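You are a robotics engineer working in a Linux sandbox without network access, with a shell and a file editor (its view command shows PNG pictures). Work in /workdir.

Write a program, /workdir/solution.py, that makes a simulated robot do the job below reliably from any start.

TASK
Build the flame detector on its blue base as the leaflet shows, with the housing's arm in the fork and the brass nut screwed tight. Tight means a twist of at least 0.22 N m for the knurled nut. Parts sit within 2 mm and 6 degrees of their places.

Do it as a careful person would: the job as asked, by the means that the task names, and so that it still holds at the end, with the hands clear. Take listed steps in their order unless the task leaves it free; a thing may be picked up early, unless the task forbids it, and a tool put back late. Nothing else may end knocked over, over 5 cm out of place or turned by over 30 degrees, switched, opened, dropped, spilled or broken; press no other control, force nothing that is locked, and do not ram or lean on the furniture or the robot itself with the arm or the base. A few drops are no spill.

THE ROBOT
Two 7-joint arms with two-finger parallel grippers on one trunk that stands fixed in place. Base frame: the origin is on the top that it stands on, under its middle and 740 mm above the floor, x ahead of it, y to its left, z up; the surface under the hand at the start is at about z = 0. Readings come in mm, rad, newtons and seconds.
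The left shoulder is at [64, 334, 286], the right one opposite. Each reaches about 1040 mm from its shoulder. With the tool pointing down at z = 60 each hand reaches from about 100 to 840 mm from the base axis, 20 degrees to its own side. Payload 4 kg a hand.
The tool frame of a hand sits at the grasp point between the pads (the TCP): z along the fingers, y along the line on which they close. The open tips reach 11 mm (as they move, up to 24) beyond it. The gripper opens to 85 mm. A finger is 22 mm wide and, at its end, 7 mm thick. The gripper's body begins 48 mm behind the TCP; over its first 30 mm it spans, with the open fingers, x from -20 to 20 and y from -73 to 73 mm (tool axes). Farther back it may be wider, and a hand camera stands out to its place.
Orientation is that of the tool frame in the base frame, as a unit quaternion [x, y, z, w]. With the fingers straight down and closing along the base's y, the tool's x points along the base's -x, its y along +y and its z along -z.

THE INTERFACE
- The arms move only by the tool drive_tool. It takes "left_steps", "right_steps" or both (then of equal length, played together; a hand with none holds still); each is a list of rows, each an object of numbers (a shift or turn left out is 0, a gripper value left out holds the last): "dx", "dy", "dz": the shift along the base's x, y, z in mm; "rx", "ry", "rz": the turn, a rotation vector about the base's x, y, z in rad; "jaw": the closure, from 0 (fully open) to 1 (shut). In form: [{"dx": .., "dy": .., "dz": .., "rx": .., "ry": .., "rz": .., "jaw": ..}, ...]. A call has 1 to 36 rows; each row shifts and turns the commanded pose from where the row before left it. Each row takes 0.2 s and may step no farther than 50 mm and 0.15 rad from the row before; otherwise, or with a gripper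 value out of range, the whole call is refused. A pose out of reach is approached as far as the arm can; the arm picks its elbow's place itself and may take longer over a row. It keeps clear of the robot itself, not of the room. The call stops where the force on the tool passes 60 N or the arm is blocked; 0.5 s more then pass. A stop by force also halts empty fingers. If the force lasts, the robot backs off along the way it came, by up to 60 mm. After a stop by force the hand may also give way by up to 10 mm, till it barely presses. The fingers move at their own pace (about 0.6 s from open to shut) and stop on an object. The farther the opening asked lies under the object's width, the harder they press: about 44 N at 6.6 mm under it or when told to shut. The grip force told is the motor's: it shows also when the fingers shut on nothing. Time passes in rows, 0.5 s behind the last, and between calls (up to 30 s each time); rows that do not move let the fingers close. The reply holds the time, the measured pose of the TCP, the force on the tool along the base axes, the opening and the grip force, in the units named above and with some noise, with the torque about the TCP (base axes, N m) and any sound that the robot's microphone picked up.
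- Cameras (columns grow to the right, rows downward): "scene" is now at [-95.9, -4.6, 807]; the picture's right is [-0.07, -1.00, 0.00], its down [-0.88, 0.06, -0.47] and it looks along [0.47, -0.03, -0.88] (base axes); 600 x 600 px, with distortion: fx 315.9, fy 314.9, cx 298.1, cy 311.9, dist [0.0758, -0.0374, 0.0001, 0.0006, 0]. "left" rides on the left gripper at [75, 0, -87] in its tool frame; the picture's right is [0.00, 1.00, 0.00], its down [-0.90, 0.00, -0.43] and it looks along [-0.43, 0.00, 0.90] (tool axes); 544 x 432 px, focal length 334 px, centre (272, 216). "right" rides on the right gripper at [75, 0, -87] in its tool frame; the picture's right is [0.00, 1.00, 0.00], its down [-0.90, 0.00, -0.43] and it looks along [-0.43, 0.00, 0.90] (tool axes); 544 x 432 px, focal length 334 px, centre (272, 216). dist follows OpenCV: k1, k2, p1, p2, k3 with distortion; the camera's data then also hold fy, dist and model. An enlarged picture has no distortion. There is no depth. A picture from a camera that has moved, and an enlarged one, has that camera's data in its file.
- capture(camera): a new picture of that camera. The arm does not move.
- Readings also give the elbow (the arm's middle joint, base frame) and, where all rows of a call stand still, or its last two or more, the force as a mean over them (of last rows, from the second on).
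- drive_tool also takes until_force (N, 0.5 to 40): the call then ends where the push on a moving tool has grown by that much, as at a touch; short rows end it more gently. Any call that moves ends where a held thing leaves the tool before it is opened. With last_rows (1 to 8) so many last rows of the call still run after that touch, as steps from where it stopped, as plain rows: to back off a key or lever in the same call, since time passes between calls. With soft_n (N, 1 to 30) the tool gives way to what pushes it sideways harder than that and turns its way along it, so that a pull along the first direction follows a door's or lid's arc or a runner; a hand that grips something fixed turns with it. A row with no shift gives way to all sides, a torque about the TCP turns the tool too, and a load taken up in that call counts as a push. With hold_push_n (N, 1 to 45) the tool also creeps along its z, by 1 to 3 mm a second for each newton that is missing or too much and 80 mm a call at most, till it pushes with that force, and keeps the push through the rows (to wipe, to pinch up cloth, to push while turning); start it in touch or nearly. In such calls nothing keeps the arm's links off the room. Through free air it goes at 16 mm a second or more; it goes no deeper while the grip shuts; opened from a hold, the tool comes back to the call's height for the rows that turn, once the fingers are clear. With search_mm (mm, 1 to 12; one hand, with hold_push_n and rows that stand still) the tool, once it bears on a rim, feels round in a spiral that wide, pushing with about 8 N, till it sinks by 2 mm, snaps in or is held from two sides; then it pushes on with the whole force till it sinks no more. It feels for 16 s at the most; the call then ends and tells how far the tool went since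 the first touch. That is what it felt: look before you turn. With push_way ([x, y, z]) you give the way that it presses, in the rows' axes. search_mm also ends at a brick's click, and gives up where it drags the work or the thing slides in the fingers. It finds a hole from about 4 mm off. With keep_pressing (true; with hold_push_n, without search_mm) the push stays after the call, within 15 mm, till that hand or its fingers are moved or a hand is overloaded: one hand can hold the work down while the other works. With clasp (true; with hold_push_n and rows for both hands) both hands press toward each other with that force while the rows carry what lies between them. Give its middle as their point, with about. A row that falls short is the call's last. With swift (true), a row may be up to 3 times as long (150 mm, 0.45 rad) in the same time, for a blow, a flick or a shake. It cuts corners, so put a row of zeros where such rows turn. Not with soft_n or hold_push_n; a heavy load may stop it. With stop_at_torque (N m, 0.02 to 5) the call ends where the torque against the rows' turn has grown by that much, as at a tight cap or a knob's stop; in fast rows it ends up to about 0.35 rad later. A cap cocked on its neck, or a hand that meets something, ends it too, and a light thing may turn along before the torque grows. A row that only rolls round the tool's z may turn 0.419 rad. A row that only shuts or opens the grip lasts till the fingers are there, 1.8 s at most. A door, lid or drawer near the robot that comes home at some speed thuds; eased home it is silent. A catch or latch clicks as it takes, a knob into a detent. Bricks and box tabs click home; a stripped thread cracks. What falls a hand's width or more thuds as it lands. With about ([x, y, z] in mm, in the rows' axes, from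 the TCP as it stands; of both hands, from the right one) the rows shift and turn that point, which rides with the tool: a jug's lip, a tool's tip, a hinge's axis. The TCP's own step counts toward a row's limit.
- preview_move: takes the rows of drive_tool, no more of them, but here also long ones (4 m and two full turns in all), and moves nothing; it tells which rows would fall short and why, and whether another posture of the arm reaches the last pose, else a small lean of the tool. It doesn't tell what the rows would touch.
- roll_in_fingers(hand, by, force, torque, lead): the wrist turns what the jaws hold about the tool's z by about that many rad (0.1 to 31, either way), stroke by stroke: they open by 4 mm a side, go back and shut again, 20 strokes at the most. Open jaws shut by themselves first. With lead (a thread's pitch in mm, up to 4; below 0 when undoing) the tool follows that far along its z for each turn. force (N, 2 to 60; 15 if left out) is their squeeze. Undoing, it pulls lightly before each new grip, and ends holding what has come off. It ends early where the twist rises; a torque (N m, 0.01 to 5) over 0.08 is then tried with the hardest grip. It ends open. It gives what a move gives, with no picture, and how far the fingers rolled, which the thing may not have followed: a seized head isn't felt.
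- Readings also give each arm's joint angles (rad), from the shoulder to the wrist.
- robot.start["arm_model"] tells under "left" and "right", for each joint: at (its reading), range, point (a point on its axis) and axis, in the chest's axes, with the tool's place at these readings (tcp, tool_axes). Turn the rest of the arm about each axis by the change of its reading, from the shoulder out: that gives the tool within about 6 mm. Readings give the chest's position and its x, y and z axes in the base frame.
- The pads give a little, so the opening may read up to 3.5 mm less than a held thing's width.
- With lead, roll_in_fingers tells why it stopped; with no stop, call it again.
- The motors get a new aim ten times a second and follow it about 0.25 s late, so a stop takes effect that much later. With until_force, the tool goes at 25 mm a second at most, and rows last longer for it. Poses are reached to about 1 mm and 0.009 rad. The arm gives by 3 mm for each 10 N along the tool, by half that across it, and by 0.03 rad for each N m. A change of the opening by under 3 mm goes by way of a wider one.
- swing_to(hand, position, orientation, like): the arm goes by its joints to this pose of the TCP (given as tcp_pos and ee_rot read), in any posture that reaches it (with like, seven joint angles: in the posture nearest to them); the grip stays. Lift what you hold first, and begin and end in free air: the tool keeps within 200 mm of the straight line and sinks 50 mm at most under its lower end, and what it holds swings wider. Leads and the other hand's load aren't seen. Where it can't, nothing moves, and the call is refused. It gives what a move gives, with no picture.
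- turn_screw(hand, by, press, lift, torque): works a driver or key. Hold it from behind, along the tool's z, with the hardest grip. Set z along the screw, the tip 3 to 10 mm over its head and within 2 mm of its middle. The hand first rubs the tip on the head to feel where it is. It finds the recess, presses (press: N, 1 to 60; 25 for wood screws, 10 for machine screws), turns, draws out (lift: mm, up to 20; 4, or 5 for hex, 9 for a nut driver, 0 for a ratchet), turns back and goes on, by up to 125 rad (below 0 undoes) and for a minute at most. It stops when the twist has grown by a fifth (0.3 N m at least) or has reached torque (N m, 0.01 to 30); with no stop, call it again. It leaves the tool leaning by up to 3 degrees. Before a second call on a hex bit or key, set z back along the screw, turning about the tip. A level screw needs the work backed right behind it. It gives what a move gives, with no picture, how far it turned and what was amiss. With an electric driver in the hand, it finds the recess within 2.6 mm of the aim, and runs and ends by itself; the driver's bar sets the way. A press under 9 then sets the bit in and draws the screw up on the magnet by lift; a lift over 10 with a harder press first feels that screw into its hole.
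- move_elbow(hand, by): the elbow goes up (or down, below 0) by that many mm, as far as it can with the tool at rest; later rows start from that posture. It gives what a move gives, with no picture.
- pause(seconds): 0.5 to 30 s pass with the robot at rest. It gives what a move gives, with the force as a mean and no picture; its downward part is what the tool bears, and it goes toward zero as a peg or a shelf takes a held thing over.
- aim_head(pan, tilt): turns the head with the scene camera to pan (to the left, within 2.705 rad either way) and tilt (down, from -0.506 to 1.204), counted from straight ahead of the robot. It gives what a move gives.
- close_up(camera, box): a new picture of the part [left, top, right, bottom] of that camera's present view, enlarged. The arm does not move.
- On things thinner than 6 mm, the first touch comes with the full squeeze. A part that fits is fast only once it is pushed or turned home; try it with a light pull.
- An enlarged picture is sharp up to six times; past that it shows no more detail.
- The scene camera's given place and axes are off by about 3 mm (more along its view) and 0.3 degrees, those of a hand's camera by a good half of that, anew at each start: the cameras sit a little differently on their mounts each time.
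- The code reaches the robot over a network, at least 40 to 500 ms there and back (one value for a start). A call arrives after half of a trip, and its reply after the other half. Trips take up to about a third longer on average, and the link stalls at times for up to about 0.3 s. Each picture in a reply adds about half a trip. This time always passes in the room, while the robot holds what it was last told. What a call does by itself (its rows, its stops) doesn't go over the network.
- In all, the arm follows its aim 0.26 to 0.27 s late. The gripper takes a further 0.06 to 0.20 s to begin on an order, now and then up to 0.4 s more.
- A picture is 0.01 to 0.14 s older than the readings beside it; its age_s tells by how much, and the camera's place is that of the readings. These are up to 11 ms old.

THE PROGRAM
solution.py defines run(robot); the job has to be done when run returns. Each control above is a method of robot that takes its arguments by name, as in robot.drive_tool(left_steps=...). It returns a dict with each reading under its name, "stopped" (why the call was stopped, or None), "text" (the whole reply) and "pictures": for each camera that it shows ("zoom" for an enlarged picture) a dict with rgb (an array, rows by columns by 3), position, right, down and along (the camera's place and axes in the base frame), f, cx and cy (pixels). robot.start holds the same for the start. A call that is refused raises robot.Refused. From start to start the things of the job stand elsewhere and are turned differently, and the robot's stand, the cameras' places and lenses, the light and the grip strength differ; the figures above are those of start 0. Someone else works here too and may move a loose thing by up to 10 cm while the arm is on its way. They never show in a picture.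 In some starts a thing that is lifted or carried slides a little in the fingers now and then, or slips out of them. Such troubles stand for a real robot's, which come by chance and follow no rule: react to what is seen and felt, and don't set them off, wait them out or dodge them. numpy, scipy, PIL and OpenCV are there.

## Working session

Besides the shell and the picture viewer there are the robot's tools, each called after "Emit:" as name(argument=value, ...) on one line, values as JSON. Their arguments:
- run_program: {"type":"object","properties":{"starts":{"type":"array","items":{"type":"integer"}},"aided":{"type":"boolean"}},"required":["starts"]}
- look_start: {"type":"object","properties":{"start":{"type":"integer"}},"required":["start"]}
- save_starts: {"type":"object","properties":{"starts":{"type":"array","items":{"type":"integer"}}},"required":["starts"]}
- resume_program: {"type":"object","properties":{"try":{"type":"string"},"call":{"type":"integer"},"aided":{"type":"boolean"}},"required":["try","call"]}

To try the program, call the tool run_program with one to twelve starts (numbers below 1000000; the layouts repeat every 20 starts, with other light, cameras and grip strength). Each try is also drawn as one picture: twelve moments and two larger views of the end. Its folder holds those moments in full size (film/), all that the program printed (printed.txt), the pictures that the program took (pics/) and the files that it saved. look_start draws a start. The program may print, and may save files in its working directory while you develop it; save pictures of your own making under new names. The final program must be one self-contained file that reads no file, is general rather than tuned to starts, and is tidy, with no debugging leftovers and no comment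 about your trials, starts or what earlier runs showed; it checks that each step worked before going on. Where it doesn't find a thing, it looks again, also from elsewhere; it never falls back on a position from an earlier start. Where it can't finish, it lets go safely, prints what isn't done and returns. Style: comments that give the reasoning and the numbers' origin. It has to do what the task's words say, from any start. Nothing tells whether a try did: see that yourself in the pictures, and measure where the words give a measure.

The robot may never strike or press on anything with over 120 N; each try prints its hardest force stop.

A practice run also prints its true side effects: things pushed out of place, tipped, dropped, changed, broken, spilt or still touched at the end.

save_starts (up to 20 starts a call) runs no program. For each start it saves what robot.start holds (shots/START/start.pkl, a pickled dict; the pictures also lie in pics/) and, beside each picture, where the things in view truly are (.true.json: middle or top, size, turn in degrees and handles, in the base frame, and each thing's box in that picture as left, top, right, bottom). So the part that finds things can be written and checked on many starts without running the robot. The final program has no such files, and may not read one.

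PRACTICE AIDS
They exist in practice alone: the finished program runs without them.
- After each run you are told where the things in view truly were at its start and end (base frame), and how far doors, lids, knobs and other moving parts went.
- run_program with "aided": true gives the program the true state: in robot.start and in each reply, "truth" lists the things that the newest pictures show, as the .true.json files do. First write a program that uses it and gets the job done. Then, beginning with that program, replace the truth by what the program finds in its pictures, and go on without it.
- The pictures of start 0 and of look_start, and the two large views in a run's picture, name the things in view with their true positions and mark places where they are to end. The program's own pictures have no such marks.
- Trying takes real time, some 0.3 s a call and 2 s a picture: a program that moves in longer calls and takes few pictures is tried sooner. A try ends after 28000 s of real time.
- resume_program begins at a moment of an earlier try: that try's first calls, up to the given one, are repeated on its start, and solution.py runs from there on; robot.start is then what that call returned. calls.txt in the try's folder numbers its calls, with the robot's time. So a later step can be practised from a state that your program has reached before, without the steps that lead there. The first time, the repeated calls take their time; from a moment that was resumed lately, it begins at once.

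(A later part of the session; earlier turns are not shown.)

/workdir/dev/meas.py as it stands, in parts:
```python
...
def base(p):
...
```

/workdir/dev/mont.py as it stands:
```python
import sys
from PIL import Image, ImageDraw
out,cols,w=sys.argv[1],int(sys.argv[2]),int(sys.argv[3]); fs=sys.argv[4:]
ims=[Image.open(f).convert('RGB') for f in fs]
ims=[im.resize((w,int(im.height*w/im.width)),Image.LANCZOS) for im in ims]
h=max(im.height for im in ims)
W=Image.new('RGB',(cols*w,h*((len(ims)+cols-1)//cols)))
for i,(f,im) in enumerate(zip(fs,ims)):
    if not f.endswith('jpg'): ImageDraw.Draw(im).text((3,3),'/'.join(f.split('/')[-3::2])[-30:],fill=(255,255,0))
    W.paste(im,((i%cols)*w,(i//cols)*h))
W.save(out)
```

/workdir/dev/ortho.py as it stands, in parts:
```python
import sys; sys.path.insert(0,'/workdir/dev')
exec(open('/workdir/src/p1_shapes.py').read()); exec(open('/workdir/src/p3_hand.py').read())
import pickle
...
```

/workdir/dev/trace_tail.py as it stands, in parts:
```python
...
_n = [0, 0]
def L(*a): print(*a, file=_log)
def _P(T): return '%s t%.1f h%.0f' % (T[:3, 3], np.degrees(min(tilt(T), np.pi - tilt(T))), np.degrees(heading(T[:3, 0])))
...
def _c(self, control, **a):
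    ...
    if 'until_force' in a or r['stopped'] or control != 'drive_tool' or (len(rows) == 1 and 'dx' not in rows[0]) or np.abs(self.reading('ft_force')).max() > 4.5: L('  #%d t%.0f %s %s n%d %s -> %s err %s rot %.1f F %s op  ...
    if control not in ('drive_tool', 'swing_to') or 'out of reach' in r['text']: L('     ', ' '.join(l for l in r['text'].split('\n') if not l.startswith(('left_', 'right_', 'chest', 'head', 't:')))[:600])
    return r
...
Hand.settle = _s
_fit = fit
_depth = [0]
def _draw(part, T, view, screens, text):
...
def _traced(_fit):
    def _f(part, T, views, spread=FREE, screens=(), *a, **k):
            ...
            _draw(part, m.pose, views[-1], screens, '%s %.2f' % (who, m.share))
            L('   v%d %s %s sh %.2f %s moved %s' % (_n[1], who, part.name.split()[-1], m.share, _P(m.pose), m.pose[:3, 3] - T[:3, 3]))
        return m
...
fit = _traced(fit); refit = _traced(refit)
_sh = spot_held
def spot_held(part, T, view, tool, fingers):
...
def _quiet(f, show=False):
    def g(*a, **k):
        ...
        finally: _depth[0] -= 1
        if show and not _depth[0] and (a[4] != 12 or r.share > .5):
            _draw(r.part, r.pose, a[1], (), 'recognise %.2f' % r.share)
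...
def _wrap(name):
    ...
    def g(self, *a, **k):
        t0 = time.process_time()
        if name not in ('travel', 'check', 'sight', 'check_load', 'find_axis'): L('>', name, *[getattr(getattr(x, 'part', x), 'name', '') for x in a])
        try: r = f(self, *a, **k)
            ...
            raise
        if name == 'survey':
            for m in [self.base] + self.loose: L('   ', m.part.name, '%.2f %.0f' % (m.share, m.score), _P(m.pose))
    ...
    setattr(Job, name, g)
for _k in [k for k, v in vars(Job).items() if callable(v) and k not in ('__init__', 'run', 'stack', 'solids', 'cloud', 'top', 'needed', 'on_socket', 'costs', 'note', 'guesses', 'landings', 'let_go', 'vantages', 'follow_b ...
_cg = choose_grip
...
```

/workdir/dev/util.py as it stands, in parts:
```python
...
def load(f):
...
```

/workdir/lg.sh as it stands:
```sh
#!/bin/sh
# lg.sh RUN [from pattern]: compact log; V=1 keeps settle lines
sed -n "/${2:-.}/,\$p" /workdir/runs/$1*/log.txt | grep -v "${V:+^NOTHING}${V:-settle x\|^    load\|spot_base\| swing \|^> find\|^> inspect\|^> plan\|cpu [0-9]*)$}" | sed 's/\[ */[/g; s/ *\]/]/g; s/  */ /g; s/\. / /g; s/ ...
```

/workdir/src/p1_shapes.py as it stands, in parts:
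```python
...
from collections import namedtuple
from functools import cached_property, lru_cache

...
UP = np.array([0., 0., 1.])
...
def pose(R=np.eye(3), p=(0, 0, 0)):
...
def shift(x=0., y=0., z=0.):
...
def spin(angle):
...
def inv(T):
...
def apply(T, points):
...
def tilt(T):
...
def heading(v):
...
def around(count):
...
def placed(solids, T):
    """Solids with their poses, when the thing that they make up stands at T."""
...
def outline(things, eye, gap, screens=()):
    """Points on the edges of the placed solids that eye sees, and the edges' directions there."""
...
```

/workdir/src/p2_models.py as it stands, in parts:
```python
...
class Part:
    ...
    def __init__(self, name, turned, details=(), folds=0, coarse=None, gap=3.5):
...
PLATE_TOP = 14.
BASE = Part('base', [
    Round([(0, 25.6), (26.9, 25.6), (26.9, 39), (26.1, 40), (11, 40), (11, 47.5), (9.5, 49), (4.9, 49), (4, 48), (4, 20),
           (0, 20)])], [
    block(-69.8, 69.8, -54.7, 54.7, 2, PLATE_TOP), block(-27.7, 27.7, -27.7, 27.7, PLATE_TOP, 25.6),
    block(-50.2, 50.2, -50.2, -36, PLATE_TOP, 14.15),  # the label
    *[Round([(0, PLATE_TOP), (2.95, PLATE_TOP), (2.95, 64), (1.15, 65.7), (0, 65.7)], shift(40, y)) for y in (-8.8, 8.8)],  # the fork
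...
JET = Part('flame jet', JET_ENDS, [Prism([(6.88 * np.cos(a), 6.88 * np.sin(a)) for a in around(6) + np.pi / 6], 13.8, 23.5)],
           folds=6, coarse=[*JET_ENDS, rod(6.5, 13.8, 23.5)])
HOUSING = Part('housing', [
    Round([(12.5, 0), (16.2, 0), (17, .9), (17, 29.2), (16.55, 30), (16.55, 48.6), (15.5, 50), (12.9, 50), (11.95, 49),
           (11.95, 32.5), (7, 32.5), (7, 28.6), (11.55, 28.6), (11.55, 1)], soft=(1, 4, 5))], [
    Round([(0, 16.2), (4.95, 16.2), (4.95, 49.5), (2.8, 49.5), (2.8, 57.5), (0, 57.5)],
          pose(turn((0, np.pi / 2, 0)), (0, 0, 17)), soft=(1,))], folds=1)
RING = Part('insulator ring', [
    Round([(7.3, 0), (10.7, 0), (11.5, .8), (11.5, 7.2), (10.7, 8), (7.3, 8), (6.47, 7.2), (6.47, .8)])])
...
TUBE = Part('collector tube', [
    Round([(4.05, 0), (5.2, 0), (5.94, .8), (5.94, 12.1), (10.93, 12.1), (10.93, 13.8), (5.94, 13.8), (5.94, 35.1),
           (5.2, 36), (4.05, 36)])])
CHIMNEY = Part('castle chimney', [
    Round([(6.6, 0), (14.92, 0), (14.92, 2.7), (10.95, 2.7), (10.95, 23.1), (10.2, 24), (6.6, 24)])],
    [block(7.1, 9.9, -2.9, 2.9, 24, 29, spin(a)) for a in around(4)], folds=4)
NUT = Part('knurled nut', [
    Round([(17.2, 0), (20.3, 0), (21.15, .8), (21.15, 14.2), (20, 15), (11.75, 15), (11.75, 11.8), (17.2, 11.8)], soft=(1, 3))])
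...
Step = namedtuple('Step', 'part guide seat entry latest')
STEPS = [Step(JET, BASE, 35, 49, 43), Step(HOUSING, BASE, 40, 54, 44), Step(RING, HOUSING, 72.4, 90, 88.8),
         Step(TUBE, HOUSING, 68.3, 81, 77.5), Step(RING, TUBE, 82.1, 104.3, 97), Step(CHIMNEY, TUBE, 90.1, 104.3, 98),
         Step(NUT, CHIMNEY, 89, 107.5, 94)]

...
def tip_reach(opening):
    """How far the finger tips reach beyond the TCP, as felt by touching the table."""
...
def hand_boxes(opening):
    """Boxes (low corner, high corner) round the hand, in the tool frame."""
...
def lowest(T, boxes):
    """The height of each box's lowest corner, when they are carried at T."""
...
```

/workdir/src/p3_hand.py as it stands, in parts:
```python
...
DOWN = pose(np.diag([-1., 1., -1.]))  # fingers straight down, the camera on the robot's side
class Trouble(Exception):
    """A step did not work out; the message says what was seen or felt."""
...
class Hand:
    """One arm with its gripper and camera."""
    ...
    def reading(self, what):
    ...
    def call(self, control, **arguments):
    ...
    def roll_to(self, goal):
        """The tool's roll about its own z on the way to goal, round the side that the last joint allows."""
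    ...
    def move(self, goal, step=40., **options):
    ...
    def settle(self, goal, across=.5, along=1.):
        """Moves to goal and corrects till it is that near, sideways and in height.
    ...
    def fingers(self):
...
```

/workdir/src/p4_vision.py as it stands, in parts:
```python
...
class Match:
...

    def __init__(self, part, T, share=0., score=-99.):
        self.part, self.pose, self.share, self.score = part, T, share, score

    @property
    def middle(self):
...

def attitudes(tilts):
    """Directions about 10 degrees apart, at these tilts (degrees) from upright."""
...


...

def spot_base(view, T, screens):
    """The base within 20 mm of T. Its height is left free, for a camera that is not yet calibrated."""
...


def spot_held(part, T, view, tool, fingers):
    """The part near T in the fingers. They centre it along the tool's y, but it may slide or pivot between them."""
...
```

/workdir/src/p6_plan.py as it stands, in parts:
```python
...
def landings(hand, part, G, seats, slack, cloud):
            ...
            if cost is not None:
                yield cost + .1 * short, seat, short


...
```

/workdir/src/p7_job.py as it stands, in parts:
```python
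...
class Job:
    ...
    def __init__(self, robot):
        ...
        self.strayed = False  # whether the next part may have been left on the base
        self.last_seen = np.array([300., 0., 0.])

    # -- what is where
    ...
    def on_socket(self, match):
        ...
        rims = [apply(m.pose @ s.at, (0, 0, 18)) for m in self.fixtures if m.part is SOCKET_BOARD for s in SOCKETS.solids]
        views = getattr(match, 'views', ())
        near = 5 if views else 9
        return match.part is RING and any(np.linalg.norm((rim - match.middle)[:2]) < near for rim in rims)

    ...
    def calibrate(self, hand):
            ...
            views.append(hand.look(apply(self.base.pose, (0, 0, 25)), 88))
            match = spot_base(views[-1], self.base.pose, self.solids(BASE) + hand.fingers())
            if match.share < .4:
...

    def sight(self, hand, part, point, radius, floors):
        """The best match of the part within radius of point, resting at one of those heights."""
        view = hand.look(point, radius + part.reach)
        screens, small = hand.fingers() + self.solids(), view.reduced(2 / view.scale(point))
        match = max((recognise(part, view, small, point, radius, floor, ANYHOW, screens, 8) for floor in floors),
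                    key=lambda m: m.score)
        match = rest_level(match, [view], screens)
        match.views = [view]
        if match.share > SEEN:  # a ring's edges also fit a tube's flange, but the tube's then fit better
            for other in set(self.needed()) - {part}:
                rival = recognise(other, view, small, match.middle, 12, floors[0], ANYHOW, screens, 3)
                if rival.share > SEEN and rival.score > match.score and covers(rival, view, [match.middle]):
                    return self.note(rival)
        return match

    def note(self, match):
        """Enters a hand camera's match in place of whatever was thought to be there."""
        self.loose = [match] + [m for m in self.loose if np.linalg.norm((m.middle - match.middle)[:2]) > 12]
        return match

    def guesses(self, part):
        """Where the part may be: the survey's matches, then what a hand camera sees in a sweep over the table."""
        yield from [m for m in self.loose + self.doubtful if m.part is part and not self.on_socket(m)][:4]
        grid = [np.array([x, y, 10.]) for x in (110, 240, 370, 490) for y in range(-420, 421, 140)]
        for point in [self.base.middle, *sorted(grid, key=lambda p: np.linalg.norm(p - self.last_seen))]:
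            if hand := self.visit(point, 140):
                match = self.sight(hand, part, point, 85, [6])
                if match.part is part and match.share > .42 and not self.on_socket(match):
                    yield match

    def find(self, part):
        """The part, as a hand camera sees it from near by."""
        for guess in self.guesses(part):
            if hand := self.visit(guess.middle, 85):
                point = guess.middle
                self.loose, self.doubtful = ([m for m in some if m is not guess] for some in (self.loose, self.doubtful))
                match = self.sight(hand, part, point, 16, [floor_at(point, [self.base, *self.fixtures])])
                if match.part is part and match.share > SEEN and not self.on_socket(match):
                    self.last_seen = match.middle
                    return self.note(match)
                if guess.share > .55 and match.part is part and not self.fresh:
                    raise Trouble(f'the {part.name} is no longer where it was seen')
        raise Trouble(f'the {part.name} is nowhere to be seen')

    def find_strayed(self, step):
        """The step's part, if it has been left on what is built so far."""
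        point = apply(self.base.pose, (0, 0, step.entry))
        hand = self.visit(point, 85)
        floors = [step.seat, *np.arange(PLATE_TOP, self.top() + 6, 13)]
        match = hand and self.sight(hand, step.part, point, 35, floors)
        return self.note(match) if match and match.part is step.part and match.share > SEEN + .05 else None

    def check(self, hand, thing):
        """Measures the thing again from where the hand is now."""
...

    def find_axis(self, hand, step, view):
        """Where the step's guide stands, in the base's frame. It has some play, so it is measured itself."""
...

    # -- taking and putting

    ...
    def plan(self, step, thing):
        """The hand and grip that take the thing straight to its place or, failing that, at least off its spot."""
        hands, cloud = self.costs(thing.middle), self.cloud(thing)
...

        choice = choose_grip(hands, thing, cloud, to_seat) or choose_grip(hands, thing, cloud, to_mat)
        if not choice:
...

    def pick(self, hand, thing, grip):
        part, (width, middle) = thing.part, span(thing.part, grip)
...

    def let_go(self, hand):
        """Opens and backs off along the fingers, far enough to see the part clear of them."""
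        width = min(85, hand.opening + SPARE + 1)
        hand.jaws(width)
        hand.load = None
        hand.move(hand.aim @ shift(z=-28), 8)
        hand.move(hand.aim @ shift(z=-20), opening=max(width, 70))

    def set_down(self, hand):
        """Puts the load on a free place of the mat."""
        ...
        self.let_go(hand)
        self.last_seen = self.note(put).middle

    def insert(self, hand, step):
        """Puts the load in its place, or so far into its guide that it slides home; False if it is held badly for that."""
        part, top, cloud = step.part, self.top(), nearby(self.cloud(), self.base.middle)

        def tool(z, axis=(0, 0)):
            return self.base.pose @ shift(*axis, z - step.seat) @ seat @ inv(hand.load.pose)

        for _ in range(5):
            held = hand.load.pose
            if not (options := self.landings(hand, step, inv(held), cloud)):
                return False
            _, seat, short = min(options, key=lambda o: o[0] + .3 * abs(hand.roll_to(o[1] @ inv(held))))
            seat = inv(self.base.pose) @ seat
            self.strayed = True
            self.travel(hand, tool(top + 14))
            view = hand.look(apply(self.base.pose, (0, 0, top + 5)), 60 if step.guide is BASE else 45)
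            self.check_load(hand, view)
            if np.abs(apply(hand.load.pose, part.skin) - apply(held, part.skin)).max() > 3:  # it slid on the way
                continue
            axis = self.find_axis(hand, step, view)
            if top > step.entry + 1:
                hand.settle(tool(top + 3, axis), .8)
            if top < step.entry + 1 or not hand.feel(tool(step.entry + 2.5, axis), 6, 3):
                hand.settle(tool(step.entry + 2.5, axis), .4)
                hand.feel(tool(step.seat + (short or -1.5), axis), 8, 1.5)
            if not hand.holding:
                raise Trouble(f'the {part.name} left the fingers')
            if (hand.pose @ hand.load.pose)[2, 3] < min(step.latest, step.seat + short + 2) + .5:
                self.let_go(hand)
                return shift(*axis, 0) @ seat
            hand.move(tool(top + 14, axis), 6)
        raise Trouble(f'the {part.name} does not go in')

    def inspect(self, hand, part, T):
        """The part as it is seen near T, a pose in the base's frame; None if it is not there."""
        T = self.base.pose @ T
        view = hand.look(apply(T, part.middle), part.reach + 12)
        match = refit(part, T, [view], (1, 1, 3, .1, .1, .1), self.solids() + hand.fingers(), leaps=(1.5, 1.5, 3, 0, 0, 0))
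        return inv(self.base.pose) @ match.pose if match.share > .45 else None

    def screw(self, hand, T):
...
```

```bash
cd /workdir && ls runs | tail -3 && W=175 ./lg.sh 016 'build collector tube' | grep -v "check .* sh 0.[6-9]" | tail -n +14 | head -120
```

```text
014_start12
015_start12
016_start12
 #143 t186 l n4 uf6 -> [367.8 46.7 130.2] t0.8 h26 err [-0.1 0.1 0.1] F [0.5 0.4 -0.5] op 11.8 gf 30 
 #144 t189 l n12 uf8 -> [368.3 46.3 115.2] t0.8 h26 err [0.4 -0.3 1.8] F [-0.9 0.6 3.] op 11.8 gf 29 
 #145 t190 l n1 -> [368.2 46.4 114.1] t0.8 h26 err [0.3 -0.2 0.7] F [0.5 0.3 1.2] op 21.7 gf 0 
 v37 inspect tube sh 0.87 [367.3 46.7 68.2] t0.2 h32 moved [0.1 -0.3 -0.1]
> build insulator ring
 recognise v38 insulator ring sh 0.87 sc 138 [270.6 -277 6.6] t33.7 h59 tilt 34
 grip ('right', '[-3.4 -1.7 27.1] t10.0 h-154', 'world', '[270.6 -295.2 27.] t43.7 h-90') cpu 3.5
> pick right insulator ring 
 #160 t214 r n4 uf5 -> [269.2 -295.4 25.7] t43.6 h-90 err [-0.8 0.5 -0.4] F [0.4 -0.5 0.9] op 32.5 gf 0 
 #163 t216 r n1 -> [270 -296.2 26.] t43.6 h-90 err [0 -0.3 -0.1] F [0.2 0.1 -0.2] op 22.3 gf 35 
 v41 held sh 0.74 [270.4 -279.7 37.4] t34.9 h61 moved [-0.3 0.3 0.8]
> insert right insulator ring
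 v42 held sh 0.69 [366 50.7 116.2] t0.3 h91 moved [-0 0.1 -0.3]
 v43 find_axis tube sh 0.79 [366.8 44.7 68.2] t0.0 h32 moved [-0.5 -2 -0.]
 #173 t229 r n13 uf8 -> [367.7 41.5 114.9] t8.4 h-63 err [-1.1 -0.4 0.] F [-0.4 -0.6 -0.5] op 22.3 gf 35 
 #174 t230 r n1 -> [367.7 41.5 114.8] t8.4 h-63 err [-1.1 -0.4 -0.1] F [-0.1 -0.5 -0.1] op 32.3 gf 0 
 v44 inspect ring sh 0.74 [365.1 43.9 86.9] t7.7 h92 moved [-1.7 -0.7 4.8]
!! TROUBLE in build the insulator ring does not sit in its place
> recover
> survey
 base 0.59 552 [365.6 45.7 -0.] t0.0 h2
 knurled nut 0.71 144 [403.7 347 0.1] t0.0 h-146
 castle chimney 0.69 139 [386.3 176.3 5.5] t0.5 h-151
> build insulator ring
 recognise v45 insulator ring sh 0.67 sc 47 [365.8 46 87.1] t7.9 h3 tilt 8
 recognise v46 insulator ring sh 0.00 sc -99 [331.4 45.1 14.] t0.0 h3 tilt 0
 recognise v47 insulator ring sh 0.00 sc -99 [337.1 45.3 27.] t0.0 h3 tilt 0
 recognise v48 insulator ring sh 0.00 sc -99 [342.7 42.9 40.] t0.0 h3 tilt 0
 recognise v49 insulator ring sh 0.00 sc -99 [348.4 43.3 53.] t0.0 h3 tilt 0
 recognise v50 insulator ring sh 0.46 sc 9 [365.6 12.7 78.2] t79.8 h23 tilt 100
 recognise v51 insulator ring sh 0.68 sc 47 [365.8 46 87.] t8.1 h3 tilt 8
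 recognise v52 insulator ring sh 0.56 sc 23 [368 46.3 94.7] t15.0 h3 tilt 15
 recognise v53 insulator ring sh 0.52 sc 19 [371.4 44.3 103.7] t24.6 h-59 tilt 25
 grip ('left', '[0 0 27.4] t0.0 h18', 'world', '[368.8 48.3 114.1] t8.1 h21') cpu 1.3
> pick left insulator ring 
 #205 t268 l n3 uf5 -> [370.1 47.6 115.] t8.1 h22 err [1.1 -0.8 0.4] F [-0.9 0.9 -0.3] op 32.2 gf 0 
 #209 t271 l n1 -> [368.8 48.4 115.2] t7.8 h22 err [-0.2 -0 0.6] F [0.4 -0.5 0.3] op 22.0 gf 36 
 v56 held sh 0.80 [370 49.3 117.4] t7.3 h3 moved [0.1 1.2 -0.1]
> insert left insulator ring
 v57 held sh 0.73 [364.4 45.5 117.6] t0.2 h2 moved [-0.8 -0.5 0.2]
 v58 find_axis tube sh 0.82 [366.7 47.9 68.3] t0.0 h32 moved [0.5 3.2 -0.]
 #221 t282 l n14 uf8 -> [367.1 47.3 114.2] t1.2 h20 err [0 -0.5 0.] F [-0.5 -0.4 0.4] op 22.0 gf 35 
 #222 t284 l n1 -> [367.1 47.5 114.] t1.2 h20 err [0 -0.3 -0.2] F [0.6 -0.2 0.2] op 32.4 gf 0 
 v59 inspect ring sh 0.73 [366.7 47.7 82.6] t3.7 h2 moved [0 -0.2 0.5]
> build castle chimney
 recognise v60 castle chimney sh 0.79 sc 162 [385.7 178.2 8.2] t0.3 h29 tilt 0
 grip ('left', '[0 0 30.] t0.0 h8', 'world', '[385.7 178.2 38.] t0.0 h37') cpu 0.2
> pick left castle chimney 
 #234 t295 l n8 uf5 -> [385.5 177.3 38.] t0.3 h37 err [-0.2 -0.9 -0.1] F [-0.4 0 -0.5] op 31.3 gf 0 
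 #238 t299 l n1 -> [386 178.2 38.5] t0.5 h37 err [0.3 -0 0.4] F [0.6 -0.7 0.3] op 21.5 gf 35 
 v63 held sh 0.72 [385.1 179.2 39.2] t0.7 h29 moved [-0.6 0.5 0.4]
> insert left castle chimney
 v64 held sh 0.73 [364.3 46 115.4] t0.2 h2 moved [-0.6 0.1 -0.5]
 v65 find_axis tube sh 0.77 [367.3 47.9 68.3] t0.0 h32 moved [1.1 3.2 -0.]
 #248 t310 l n13 uf8 -> [368.5 47.6 120.4] t1.0 h10 err [0.2 0.3 1.4] F [-0.7 0.3 0.3] op 21.5 gf 35 
 #249 t311 l n1 -> [368.5 47.6 120.3] t1.0 h10 err [0.2 0.3 1.3] F [0 -0.1 0.3] op 31.7 gf 0 
 v66 inspect chimney sh 0.79 [367.8 48.1 89.7] t0.2 h2 moved [0.4 0.2 -0.4]
!! TROUBLE in build the castle chimney does not sit in its place
> recover
> survey
 base 0.57 517 [365.6 45.7 -0.] t0.0 h2
 knurled nut 0.72 146 [403.8 347.1 0.] t0.1 h-146
> build castle chimney
 recognise v67 castle chimney sh 0.76 sc 148 [367.5 48.1 89.1] t0.5 h2 tilt 0
 recognise v68 castle chimney sh 0.53 sc 19 [328.1 51.6 22.9] t26.5 h-142 tilt 26
 recognise v69 castle chimney sh 0.66 sc 19 [341.4 48.9 54.] t6.5 h18 tilt 174
 recognise v70 castle chimney sh 0.49 sc 21 [340.2 48.1 45.6] t17.8 h13 tilt 18
 recognise v71 castle chimney sh 0.50 sc 24 [346.6 48.3 58.2] t16.1 h15 tilt 16
 recognise v72 castle chimney sh 0.76 sc 145 [367.3 48.1 88.8] t0.5 h2 tilt 0
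 recognise v73 castle chimney sh 0.76 sc 149 [367.5 48.1 89.1] t0.5 h2 tilt 0
 recognise v74 castle chimney sh 0.76 sc 148 [367.5 48.1 89.1] t0.5 h2 tilt 0
 recognise v75 castle chimney sh 0.76 sc 150 [367.5 48.1 89.3] t0.5 h2 tilt 1
 grip ('left', '[0 0 30.] t0.0 h55', 'world', '[367.8 48 119.3] t0.5 h57') cpu 0.4
> pick left castle chimney 
 #279 t357 l n8 uf5 -> [367.4 49.7 121.4] t0.3 h57 err [-0.6 1.6 1.3] F [0.3 0.4 0.] op 30.8 gf 0 
 #284 t361 l n1 -> [367.6 48.5 119.9] t0.3 h57 err [-0.4 0.4 -0.2] F [0.2 -0.6 0.3] op 22.1 gf 30 
 v78 held sh 0.72 [366.6 46.8 120.5] t0.4 h3 moved [-0.1 0.1 -0.4]
> insert left castle chimney
 v79 held sh 0.72 [365.5 46.1 117.4] t0.3 h2 moved [-0.4 -0 -0.1]
 v80 find_axis tube sh 0.80 [366.6 47.6 68.3] t0.0 h32 moved [0.4 2.9 0.]
 #292 t368 l n13 uf8 -> [367.1 47.6 120.1] t0.8 h57 err [-0 0.2 1.4] F [-1.1 -0.1 2.5] op 22.1 gf 29 
 #293 t369 l n1 -> [367.1 47.7 118.3] t0.8 h57 err [-0 0.3 -0.4] F [-0.4 0.2 0.7] op 31.8 gf 0 
 v81 inspect chimney sh 0.82 [366.9 48.3 90.] t0.1 h2 moved [0.3 0.7 -0.1]
!! TROUBLE in build the castle chimney does not sit in its place
> recover
> survey
 base 0.58 523 [365.6 45.7 -0.] t0.0 h2
 knurled nut 0.71 146 [403.7 347 0.1] t0.1 h-146
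> build castle chimney
 recognise v82 castle chimney sh 0.75 sc 141 [366.6 48.3 89.3] t0.2 h2 tilt 0
 recognise v83 castle chimney sh 0.51 sc 21 [326.3 50.1 21.9] t26.4 h-154 tilt 26
 recognise v84 castle chimney sh 0.54 sc 23 [335.9 48.5 42.5] t39.7 h-127 tilt 40
 recognise v85 castle chimney sh 0.63 sc 19 [345.1 47.1 63.4] t11.4 h-49 tilt 169
 recognise v86 castle chimney sh 0.44 sc 21 [356.4 50.4 64.5] t6.7 h7 tilt 7
 recognise v87 castle chimney sh 0.47 sc 19 [355 50.7 60.8] t1.5 h14 tilt 2
 recognise v88 castle chimney sh 0.76 sc 141 [366.6 48.3 89.3] t0.2 h2 tilt 0
 recognise v89 castle chimney sh 0.76 sc 141 [366.6 48.3 89.3] t0.2 h2 tilt 0
 recognise v90 castle chimney sh 0.75 sc 141 [366.6 48.3 89.3] t0.3 h2 tilt 0
 grip ('left', '[0 0 30.] t0.0 h63', 'world', '[366.7 48.2 119.4] t0.3 h66') cpu 0.4
> pick left castle chimney 
 #323 t418 l n8 uf5 -> [369.5 48.7 120.6] t0.2 h66 err [2.6 0.5 0.6] F [0.3 -0.1 0.3] op 30.7 gf 0 
 #328 t422 l n1 -> [366.3 48.5 120.] t0.3 h66 err [-0.6 0.3 -0.] F [-1 0.3 -0.5] op 21.8 gf 29 
 v93 held sh 0.74 [365.9 46.7 119.4] t0.4 h2 moved [0.1 -0.1 -0.2]
> insert left castle chimney
 v94 held sh 0.75 [365.9 46.5 118.1] t0.6 h2 moved [-0.2 -0.2 -0.1]
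 v95 find_axis tube sh 0.68 [365.9 46.3 68.3] t0.0 h32 moved [-0.4 1.6 0.]
 #337 t432 l n13 uf8 -> [365.5 47.5 119.9] t1.1 h66 err [-0.2 1.1 1.4] F [-0.8 1.9 3.4] op 21.8 gf 29 
 #338 t434 l n1 -> [365.5 47.5 119.8] t1.1 h66 err [-0.2 1.1 1.3] F [-0.3 -0.2 -0.6] op 32.0 gf 0 
 v96 inspect chimney sh 0.78 [366 47.8 89.9] t0.1 h2 moved [0.1 1.4 -0.2]
> build knurled nut
 recognise v97 knurled nut sh 0.90 sc 175 [404.2 350.1 0.4] t0.2 h67 tilt 0
 grip ('left', '[0 0 25.2] t0.0 h-7', 'world', '[404.2 350 25.4] t0.0 h60') cpu 0.2
> pick left knurled nut 
 #350 t446 l n5 uf5 -> [406.2 349.1 26.] t0.3 h60 err [2 -1 0.5] F [-0.2 -0.7 0.5] op 50.6 gf 0 
 #354 t449 l n1 -> [404.6 350.1 25.8] t0.3 h61 err [0.4 0 0.3] F [-0.1 -0.4 -0.2] op 41.1 gf 35 
 v100 held sh 0.83 [402.9 348.3 29.6] t0.1 h67 moved [0.2 0.2 0.6]
> insert left knurled nut
 v101 held sh 0.82 [365.2 46.4 132.4] t0.3 h62 moved [-0.3 0.2 -0.4]
 v102 find_axis chimney sh 0.68 [366.1 48.5 90.1] t0.0 h1 moved [0.1 0.8 -0.]
 #362 t458 l n5 uf6 -> [366.2 47.8 136.] t0.4 h55 err [-0.1 -0.5 0.6] F [-1 0.2 -1.2] op 41.1 gf 35 
```

```bash
cd /workdir && W=420 ./lg.sh 016 '#362' | head -30; python3 dev/mont.py m.png 4 380 runs/016_start12/v044.jpg runs/016_start12/v059.jpg runs/016_start12/v069.jpg $(ls runs/016_start12/v*.jpg | tail -3) runs/016_start12/v043.jpg runs/016_start12/v025.jpg
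```

```text
 #362 t458 l n5 uf6 -> [366.2 47.8 136.] t0.4 h55 err [-0.1 -0.5 0.6] F [-1 0.2 -1.2] op 41.1 gf 35 
 #366 t465 l n16 uf8 -> [366.2 47.7 113.2] t0.1 h55 err [-0.1 -0.6 0.3] F [1.1 -1.2 -1.1] op 40.5 gf 34 
 #367 t466 l n1 -> [366 47.8 112.9] t0.1 h55 err [-0.3 -0.5 -0.] F [0 -0.6 -0.2] op 51.2 gf 0 
 v103 inspect nut sh 0.83 [366.3 47.8 85.9] t0.1 h62 moved [0.2 -0.7 -3.1]
> screw left 
 #372 t472 l n6 uf5 -> [366.3 47.3 111.5] t0.1 h55 err [-0 -0.5 0.4] F [0.4 0 0.9] op 53.9 gf 0 
 #375 t541 l roll_ n0 {'by': 31, 'torque': 0.3} -> [365.7 46.8 106.6] t1.2 h105 err [-0.6 -1 -4.5] F [1.1 0.5 0.1] op 61.4 gf 0 
 fingers rolled: 17.977 strokes: 6
 #376 t565 l roll_ n0 {'by': 31, 'torque': 0.3} -> [366.4 47.9 107.] t0.7 h-155 err [0.7 1.1 0.4] F [-0.4 -0.3 -0.1] op 61.4 gf 0 the twist at the wrist rose to the torque asked for
 fingers rolled: 1.239 strokes: 3 stopped: the twist at the wrist rose to the torque asked for
 #377 t577 l roll_ n0 {'by': 31, 'torque': 0.3} -> [366.7 47.5 107.] t0.6 h-158 err [0.3 -0.4 0.] F [0.2 0 -0.2] op 60.8 gf 0 the twist at the wrist rose to the torque asked for
 fingers rolled: 0.035 strokes: 2 stopped: the twist at the wrist rose to the torque asked for
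 #378 t578 l n1 -> [366.7 47.5 107.] t0.6 h-158 err [0 0 0.] F [-0.3 0.5 -0.4] op 70.6 gf 0 
 v104 inspect nut sh 0.77 [366.7 47.9 82.1] t0.2 h62 moved [0.4 0.1 1.1]
calls 385 cpu 107.338955782
```

View /workdir/m.png

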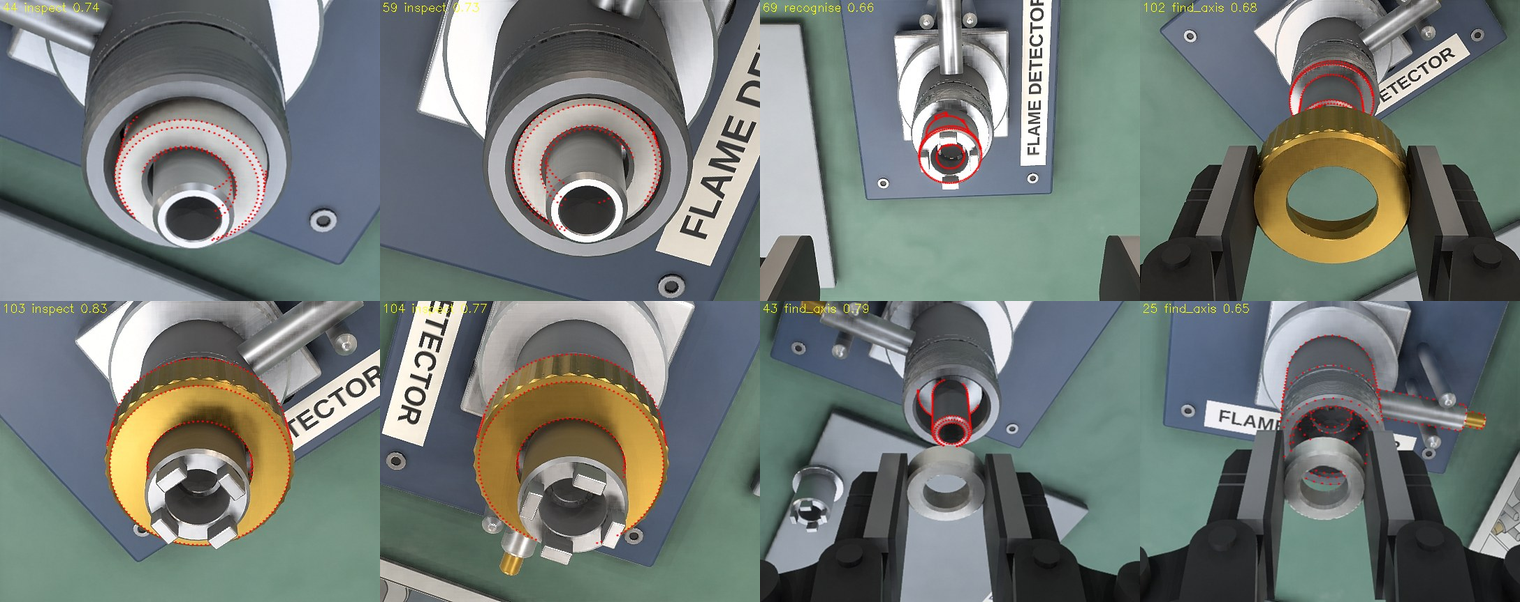

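```bash
cd /workdir && python3 - <<'E'
p='src/p2_models.py'; s=open(p).read()
s=s.replace("Step(NUT, CHIMNEY, 89, 107.5, 94)]","Step(NUT, CHIMNEY, 86, 107.5, 94)]\nNUT_HOME, LEAD = 81.5, 1.5  # where the nut's lip meets the chimney's flange, and the pitch of its thread\nTIGHT = .32  # N m: the 0.22 asked for, and a margin for the wrist's noise of 0.02")
open(p,'w').write(s)

p='src/p4_vision.py'; s=open(p).read()
a=s.index("def spot_base"); b=s.index("def spot_held")
s=s[:a]+'''def spot_near(part, T, view, screens, radius, spread):
    """A part of the detector that stands within radius of T."""
    P, D = outline(placed(part.solids, T), view.eye, edge_gap(part), screens)
    P, D, coarse = apply(inv(T), P), D @ T[:3, :3], part is BASE
    if len(P) < 12:
        return Match(part, T)
    small = view.reduced((1 if coarse else 2.5) / view.scale(apply(T, part.middle)))
    turns = np.linspace(-.1, .1, 9) if coarse else (0,)
    found = small.search([(T @ spin(a), P.mean(0), P, D) for a in turns], radius, 1)[0][1]
    return max((fit(part, S, [view], spread, screens, start=2.5 if coarse else 1) for S in (T, found)), key=lambda m: m.score)


'''+s[b:]
s=s.replace('''    def __init__(self, part, T, share=0., score=-99.):
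        self.part, self.pose, self.share, self.score = part, T, share, score
''','''    def __init__(self, part, T, share=0., score=-99.):
        self.part, self.pose, self.share, self.score = part, T, share, score
        self.views = []  # the hand camera's views of it
''')
s=s.replace('''def attitudes(''','''def convincing(match):
    """Whether a match found by searching is real. One that is mostly hidden can have a high share by chance."""
    return match.share > SEEN and match.score > .13 * len(sketch(match.part, 30)[0])


def attitudes(''')
open(p,'w').write(s)

p='src/p6_plan.py'; s=open(p).read()
s=s.replace("yield cost + .1 * short, seat, short","yield cost + .2 * short, seat, short")
s+='''

def choose_shove(hands, thing, cloud):
    """(hand, start, end) of a stroke with shut fingers that pushes the thing to where there is more room."""
    skin, boxes, cloud = apply(thing.pose, thing.part.skin), hand_boxes(0), nearby(cloud, thing.middle)
    floor, roof = skin[:, 2].min(), skin[:, 2].max()
    others = cKDTree(cloud[(cloud[:, 2] > floor + 1.5) & (cloud[:, 2] < 200), :2])
    strokes = []
    for a, height in itertools.product(around(16), np.arange(floor + 2, min(roof - 2.5, floor + 20), 2.5)):
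        way = spin(a)[:3, 0]
        rooms = [others.query((skin + d * way)[:, :2])[0] for d in (0, 5, 15, 30)]
        if min(r.min() for r in rooms[1:]) >= min(rooms[0].min(), 3) and rooms[-1].mean() > rooms[0].mean() + 4:
            behind = ((skin[skin[:, 2] > height] - thing.middle) @ way).min() - 15
            tips = (thing.middle + behind * way) * (1, 1, 0) + (height + tip_reach(0)) * UP
            strokes += [(rooms[-1].mean() - .3 * height, shift(*tips) @ spin(a + b) @ DOWN, way) for b in around(4)]
    for _, T, way in sorted(strokes, key=lambda s: -s[0]):
        for hand in sorted(hands, key=hands.get):
            if all(access(hand, shift(*d * way) @ T, 0, cloud) is not None for d in (0, 18, 35)):
                return hand, T, shift(*35 * way) @ T
    return None
'''
s=s.replace("    skin, boxes, cloud = apply(thing.pose, thing.part.skin), hand_boxes(0), nearby(cloud, thing.middle)","    skin, cloud = apply(thing.pose, thing.part.skin), nearby(cloud, thing.middle)")
open(p,'w').write(s)

p='src/p7_job.py'; s=open(p).read()
def sub(a,b,new):
    global s
    i=s.index(a); j=s.index(b,i) if b else len(s)
    s=s[:i]+new+s[j:]
s=s.replace("""        self.last_seen = np.array([300., 0., 0.])
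""","""        self.missed = None  # where the next part was last looked for in vain
""")
sub("        views = getattr(match, 'views', ())","        return match.part is RING and any","        near = 5 if match.views else 9\n")
s=s.replace("match = spot_base(views[-1], self.base.pose, self.solids(BASE) + hand.fingers())",
"""match = spot_near(BASE, self.base.pose, views[-1], self.solids(BASE) + hand.fingers(), 20,
                              (4, 4, 4, .005, .005, .15))  # its height is left free till the camera is known""")
sub("    def sight(","    def note(",'''    def sight(self, hand, part, point, radius, floors):
        """The part within radius of point, resting at one of those heights; None if it is not there."""
        view = hand.look(point, radius + part.reach)
        screens, small = hand.fingers() + self.solids(), view.reduced(2 / view.scale(point))
        match = max((recognise(part, view, small, point, radius, floor, ANYHOW, screens, 8) for floor in floors),
                    key=lambda m: m.score)
        match = rest_level(match, [view], screens)
        match.views = [view]
        if not convincing(match) or self.on_socket(match):
            return None
        for other in set(self.needed()) - {part}:  # a ring's edges also fit a tube's flange, but the tube's fit better
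            rival = recognise(other, view, small, match.middle, 12, floors[0], ANYHOW, screens, 3)
            if convincing(rival) and rival.score > match.score and covers(rival, view, [match.middle]):
                self.note(rival)
                return None
        return self.note(match)

''')
sub("    def guesses(","    def check(",'''    def guesses(self, part):
        """Where the part may be: the survey's matches and, if those failed before, what a sweep with a hand shows."""
        yield from [m for m in self.loose + self.doubtful if m.part is part and not self.on_socket(m)][:4]
        if self.missed is not None:
            grid = [np.array([x, y, 10.]) for x in (110, 240, 370, 490) for y in range(-420, 421, 140)]
            for point in [self.base.middle, *sorted(grid, key=lambda p: np.linalg.norm(p - self.missed))]:
                if (hand := self.visit(point, 130)) and (match := self.sight(hand, part, point, 85, [6])):
                    yield match

    def find(self, part):
        """The part, as a hand camera sees it from near by."""
        places = []
        for guess in self.guesses(part):
            if hand := self.visit(guess.middle, 85):
                places.append(guess.middle)
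                self.loose, self.doubtful = ([m for m in some if m is not guess] for some in (self.loose, self.doubtful))
                if match := self.sight(hand, part, guess.middle, 16, [floor_at(guess.middle, [self.base, *self.fixtures])]):
                    self.missed = None
                    return match
                if self.missed is None and guess.share > .55:  # it was there, so the survey is out of date
                    break
        self.missed = [*places, self.base.middle][0]
        raise Trouble(f'the {part.name} is not where it was seen')

    def find_strayed(self, step):
        """The step's part, if it has been left in or on what is built so far."""
        point = apply(self.base.pose, (0, 0, step.entry))
        if not (hand := self.visit(point, 85)):
            raise Trouble('the base cannot be looked at')
        return self.inspect(hand, step) or self.sight(hand, step.part, point, 35,
                                                      [step.seat, *np.arange(PLATE_TOP, self.top() + 6, 13)])

''')
sub("    def find_axis(","    # -- taking and putting",'''    def aim_at(self, hand, step, view):
        """Moves the detector's model to where its guide for this step is seen: the arms and the play add 3 mm."""
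        screens = hand.fingers() + self.solids(step.guide)
        if hand.load:
            screens += placed(hand.load.part.solids, hand.pose @ hand.load.pose)
        guide = next(m for m in self.stack()[::-1] if m.part is step.guide)
        match = spot_near(guide.part, guide.pose, view, screens, 5, LEVEL)
        if match.share < .42:
            raise Trouble('the base is not where it was')
        self.base.pose = match.pose if guide.part is BASE else shift(*(match.pose - guide.pose)[:2, 3]) @ self.base.pose

    def inspect(self, hand, step, z=None):
        """The step's part if it is seen in its place (or at height z), else None."""
        part, T = step.part, self.base.pose @ shift(z=z or step.seat)
        view, screens = hand.look(apply(T, part.middle), part.reach + 12), self.solids() + hand.fingers()
        if part is not HOUSING:
            T = spun(part, spot_near(part.plain, T, view, screens, 4, LEVEL).pose, view, screens)
        match = refit(part, T, [view], (1.5, 1.5, 3, .1, .1, .1), screens, leaps=(1.5, 1.5, 3, 0, 0, 0))
        return match if match.share > .55 and self.seated(step, match) else None

    def seated(self, step, match):
        """Whether the match is within 2 mm and 6 degrees of the step's seat. The nut may be on its way down the thread."""
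        T = inv(self.base.pose) @ match.pose
        low = NUT_HOME if step.part is NUT else step.seat
        return (np.hypot(*T[:2, 3]) < 5 and low - 2 < T[2, 3] < step.seat + 2 and tilt(T) < .1 and
                (step.part is not HOUSING or abs(heading(T[:3, 0])) < .1))

''')
s=s.replace('''        """The hand and grip that take the thing straight to its place or, failing that, at least off its spot."""''',
'''        """The hand and grip that take the thing straight to its place, or else at least off its spot; None if none do."""''')
sub("        choice = choose_grip(hands, thing, cloud, to_seat) or","    def pick(",'''        return choose_grip(hands, thing, cloud, to_seat) or choose_grip(hands, thing, cloud, to_mat)

    def shove(self, thing):
        """Pushes a part that the fingers cannot get round away from what it lies against."""
        stroke = choose_shove(self.costs(thing.middle), thing, self.cloud(thing))
        if not stroke:
            raise Trouble(f'the {thing.part.name} can be neither gripped nor pushed where it is')
        hand, start, end = stroke
        self.travel(hand, shift(z=BACK) @ start, opening=1)
        hand.settle(shift(z=20) @ start, 1)
        if not hand.feel(start, 4, 3):
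            hand.feel(end, 5, 3)
        hand.move(shift(z=40) @ hand.pose, 10)
        thing.pose = shift(*.6 * (end - start)[:3, 3]) @ thing.pose

''')
sub("    def let_go(","    def set_down(",'''    def let_go(self, hand):
        """Opens and backs off along the fingers, far enough to see the part clear of them."""
        if hand.reading('gripper_force') > 5:
            hand.jaws(hand.opening + SPARE + 1)
        hand.load = None
        hand.move(hand.aim @ shift(z=-28), 8)
        hand.move(hand.aim @ shift(z=-20), opening=70 if lowest(hand.aim, hand_boxes(70)).min() > 50 else None)

''')
s=s.replace("        self.last_seen = self.note(put).middle","        self.note(put)")
sub("    def insert(",None,'''    def insert(self, hand, step):
        """Puts the load in its place, or so far into its guide that it slides home; False if it is held badly for that."""
        part, top = step.part, self.top()

        def tool(z):
            return self.base.pose @ shift(z=z - step.seat) @ seat @ inv(hand.load.pose)

        for _ in range(5):
            held = hand.load.pose
            if not (options := self.landings(hand, step, inv(held), nearby(self.cloud(), self.base.middle))):
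                return False
            _, seat, short = min(options, key=lambda o: o[0] + .3 * abs(hand.roll_to(o[1] @ inv(held))))
            seat = inv(self.base.pose) @ seat
            self.strayed = True
            self.travel(hand, tool(top + 14))
            view = hand.look(apply(self.base.pose, (0, 0, top + 5)), 60 if step.guide is BASE else 45)
            self.check_load(hand, view)
            if np.abs(apply(hand.load.pose, part.skin) - apply(held, part.skin)).max() > 3:  # it slid on the way
                continue
            self.aim_at(hand, step, view)
            if top > step.entry + 1:
                hand.settle(tool(top + 3), .8)
            if top < step.entry + 1 or not hand.feel(tool(step.entry + 2.5), 6, 3):
                hand.settle(tool(step.entry + 2.5), .4)
                if not hand.feel(tool(step.seat + (short or -1.5)), 8, 1.5) and short:
                    hand.settle(tool(step.seat + short), .6)  # it is to drop from here, so it should hang true
            if not hand.holding:
                raise Trouble(f'the {part.name} left the fingers')
            if (hand.pose @ hand.load.pose)[2, 3] < min(step.latest, step.seat + short + 2) + .5:
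                self.let_go(hand)
                return True
            hand.move(tool(top + 14), 6)
        raise Trouble(f'the {part.name} does not go in')

    def screw(self, step, nut):
        """Runs the nut down its thread and tightens it; gives the nut as it is seen afterwards."""
        hand = next(h for h in self.hands if not h.parked)
        seats = [shift(*nut.pose[:3, 3]) @ spin(a) @ grips(NUT)[0][1] for a in around(12)]
        seats = [(cost + .3 * abs(hand.roll_to(T)), T) for T in seats if (cost := strain(hand, T)) is not None]
        if not seats:
            raise Trouble('the nut is out of reach')
        grip = min(seats, key=lambda s: s[0])[1]
        self.travel(hand, grip @ shift(z=-40), opening=56)
        hand.settle(grip @ shift(z=-18), 1)
        if hand.feel(grip, 5, 4):
            raise Trouble('the fingers touched something on their way to the nut')
        hand.settle(grip)
        tight = False
        for _ in range(6):  # it is tight once the twist rises with hardly any turn
            reply = hand.call('roll_in_fingers', hand=hand.name, by=31, force=15, torque=TIGHT, lead=LEAD)
            if tight := 'torque asked' in (reply['stopped'] or '') and abs(reply['fingers rolled']) < .3:
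                break
        if tight and apply(hand.pose @ inv(grips(NUT)[0][1]), (0, 0, 0))[2] > NUT_HOME + 3:  # tight, but too high: cocked
            hand.call('roll_in_fingers', hand=hand.name, by=-12, force=30, lead=-LEAD)
            tight = False
        self.let_go(hand)
        nut = self.inspect(hand, step, NUT_HOME)
        if not (tight and nut and nut.pose[2, 3] < NUT_HOME + 2):
            raise Trouble('the nut is not screwed home')
        return nut

    def build(self, step):
        """One try at the step: it ends with the part in place, or moved to where it can be gripped better."""
        thing = self.find_strayed(step) if self.strayed else None
        self.strayed = thing is not None
        if not (thing and self.seated(step, thing)):
            thing = thing or self.find(step.part)
            if not (choice := self.plan(step, thing)):
                return self.shove(thing)
            hand, grip = choice
            self.pick(hand, thing, grip)
            if not self.insert(hand, step):
                self.strayed = False
                return self.set_down(hand)
            if not (thing := self.inspect(hand, step)):
                return None  # the next try looks where it has got to
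        self.loose = [m for m in self.loose if m is not thing]
        if step.part is NUT:
            thing = self.screw(step, thing)
        z = NUT_HOME if step.part is NUT else step.seat
        self.built.append(Match(step.part, shift(z=z) @ spin(heading((inv(self.base.pose) @ thing.pose)[:3, 0]))))
        self.strayed = False

    def recover(self):
        """Frees the hands and looks at the table anew."""
        for hand in self.hands if self.base else ():
            hand.aim = hand.pose
            if hand.holding:
                hand.move(shift(z=25) @ hand.aim, 6)
                self.set_down(hand)
            elif not hand.parked:
                self.let_go(hand)
        self.survey()

    def leave(self):
        """Lowers whatever is still held till it touches, lets go, and takes the hands away."""
        for hand in self.hands:
            with suppress(Trouble):
                if hand.holding:
                    hand.feel(shift(z=-lowest(hand.pose, with_load(hand)).min()) @ hand.pose, 4, 5)
                    self.let_go(hand)
                self.park(hand)

    def run(self):
        last = 'the table has not been looked at'
        troubled = True
        for _ in range(len(STEPS) + 24):
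            try:
                if troubled:
                    self.recover()
                troubled = False
                self.build(STEPS[len(self.built)])
            except Trouble as trouble:
                troubled, last = True, str(trouble)
            if not self.needed():
                break
        self.leave()
        if self.needed():
            print(f'Not done: {", ".join(part.name for part in self.needed())}. The last trouble: {last}.')
        else:
            print('The detector is built and its nut is tight.')


def run(robot):
    Job(robot).run()
''')
open(p,'w').write(s)
p='src/p1_shapes.py'; s=open(p).read()
s=s.replace("from functools","from contextlib import suppress\nfrom functools")
open(p,'w').write(s)
p='dev/trace_tail.py'; s=open(p).read()
s=s.replace("'top', 'needed',","'top', 'needed', 'seated',").replace("'check_load', 'find_axis')","'check_load', 'aim_at')")
s=s.replace("_sh = spot_held","_sn = spot_near\ndef spot_near(part, T, view, screens, *a):\n    _depth[0] += 1\n    try: m = _sn(part, T, view, screens, *a)\n    finally: _depth[0] -= 1\n    who = sys._getframe(1).f_code.co_name\n    if who != 'inspect' and not _depth[0]:\n        _draw(part, m.pose, view, screens, '%s %.2f' % (who, m.share)); L('   v%d %s %s sh %.2f %s moved %s' % (_n[1], who.replace('calibrate', 'spot_base'), part.name.split()[-1], m.share, _P(m.pose), m.pose[:3, 3] - T[:3, 3]))\n    return m\n_sh = spot_held")
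s=s.replace("""        if show and not _depth[0] and (a[4] != 12 or r.share > .5):""","""        if show and not _depth[0] and (a[4] == 16 or convincing(r)):""")
s=s.replace("sh %.2f %s moved %s' % (_n[1], who, part.name.split()[-1], m.share,","sh %.2f sc %.0f %s moved %s' % (_n[1], who, part.name.split()[-1], m.share, m.score,")
s=s.replace("""        if name == 'survey':""","""        if name == 'inspect' and len(self.built) < 6 and r:  # would the next part be seen falsely?
            self.built.append(Match(r.part, inv(self.base.pose) @ r.pose)); look = a[0].look; a[0].look = lambda *_: _views[0]; L('   (false test)')
            try: L('   FALSE POSITIVE') if f(self, a[0], STEPS[len(self.built)]) else 0
            finally: self.built.pop(); del a[0].look
        if name == 'survey':""")
s=s.replace("_fit = fit\n","_look = Hand.look; _views = [None]\ndef _l(self, *a):\n    _views[0] = _look(self, *a); return _views[0]\nHand.look = _l\n_fit = fit\n")
s=s.replace("    if control not in ('drive_tool', 'swing_to')","    if control == 'roll_in_fingers' and not globals().get('_keys'): globals()['_keys'] = 1; L([k for k in r if not k.startswith(('left', 'right'))])\n    if control not in ('drive_tool', 'swing_to')")
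open(p,'w').write(s)
E
./mk.sh dev/trace_tail.py; cd dev; python3 -c "
from sol import *
print([(p.name,round(.13*len(sketch(p,30)[0]))) for p in (JET,HOUSING,RING,TUBE,CHIMNEY,NUT)])"
```

```text
[('flame jet', 9), ('housing', 38), ('insulator ring', 19), ('collector tube', 16), ('castle chimney', 25), ('knurled nut', 27)]
```

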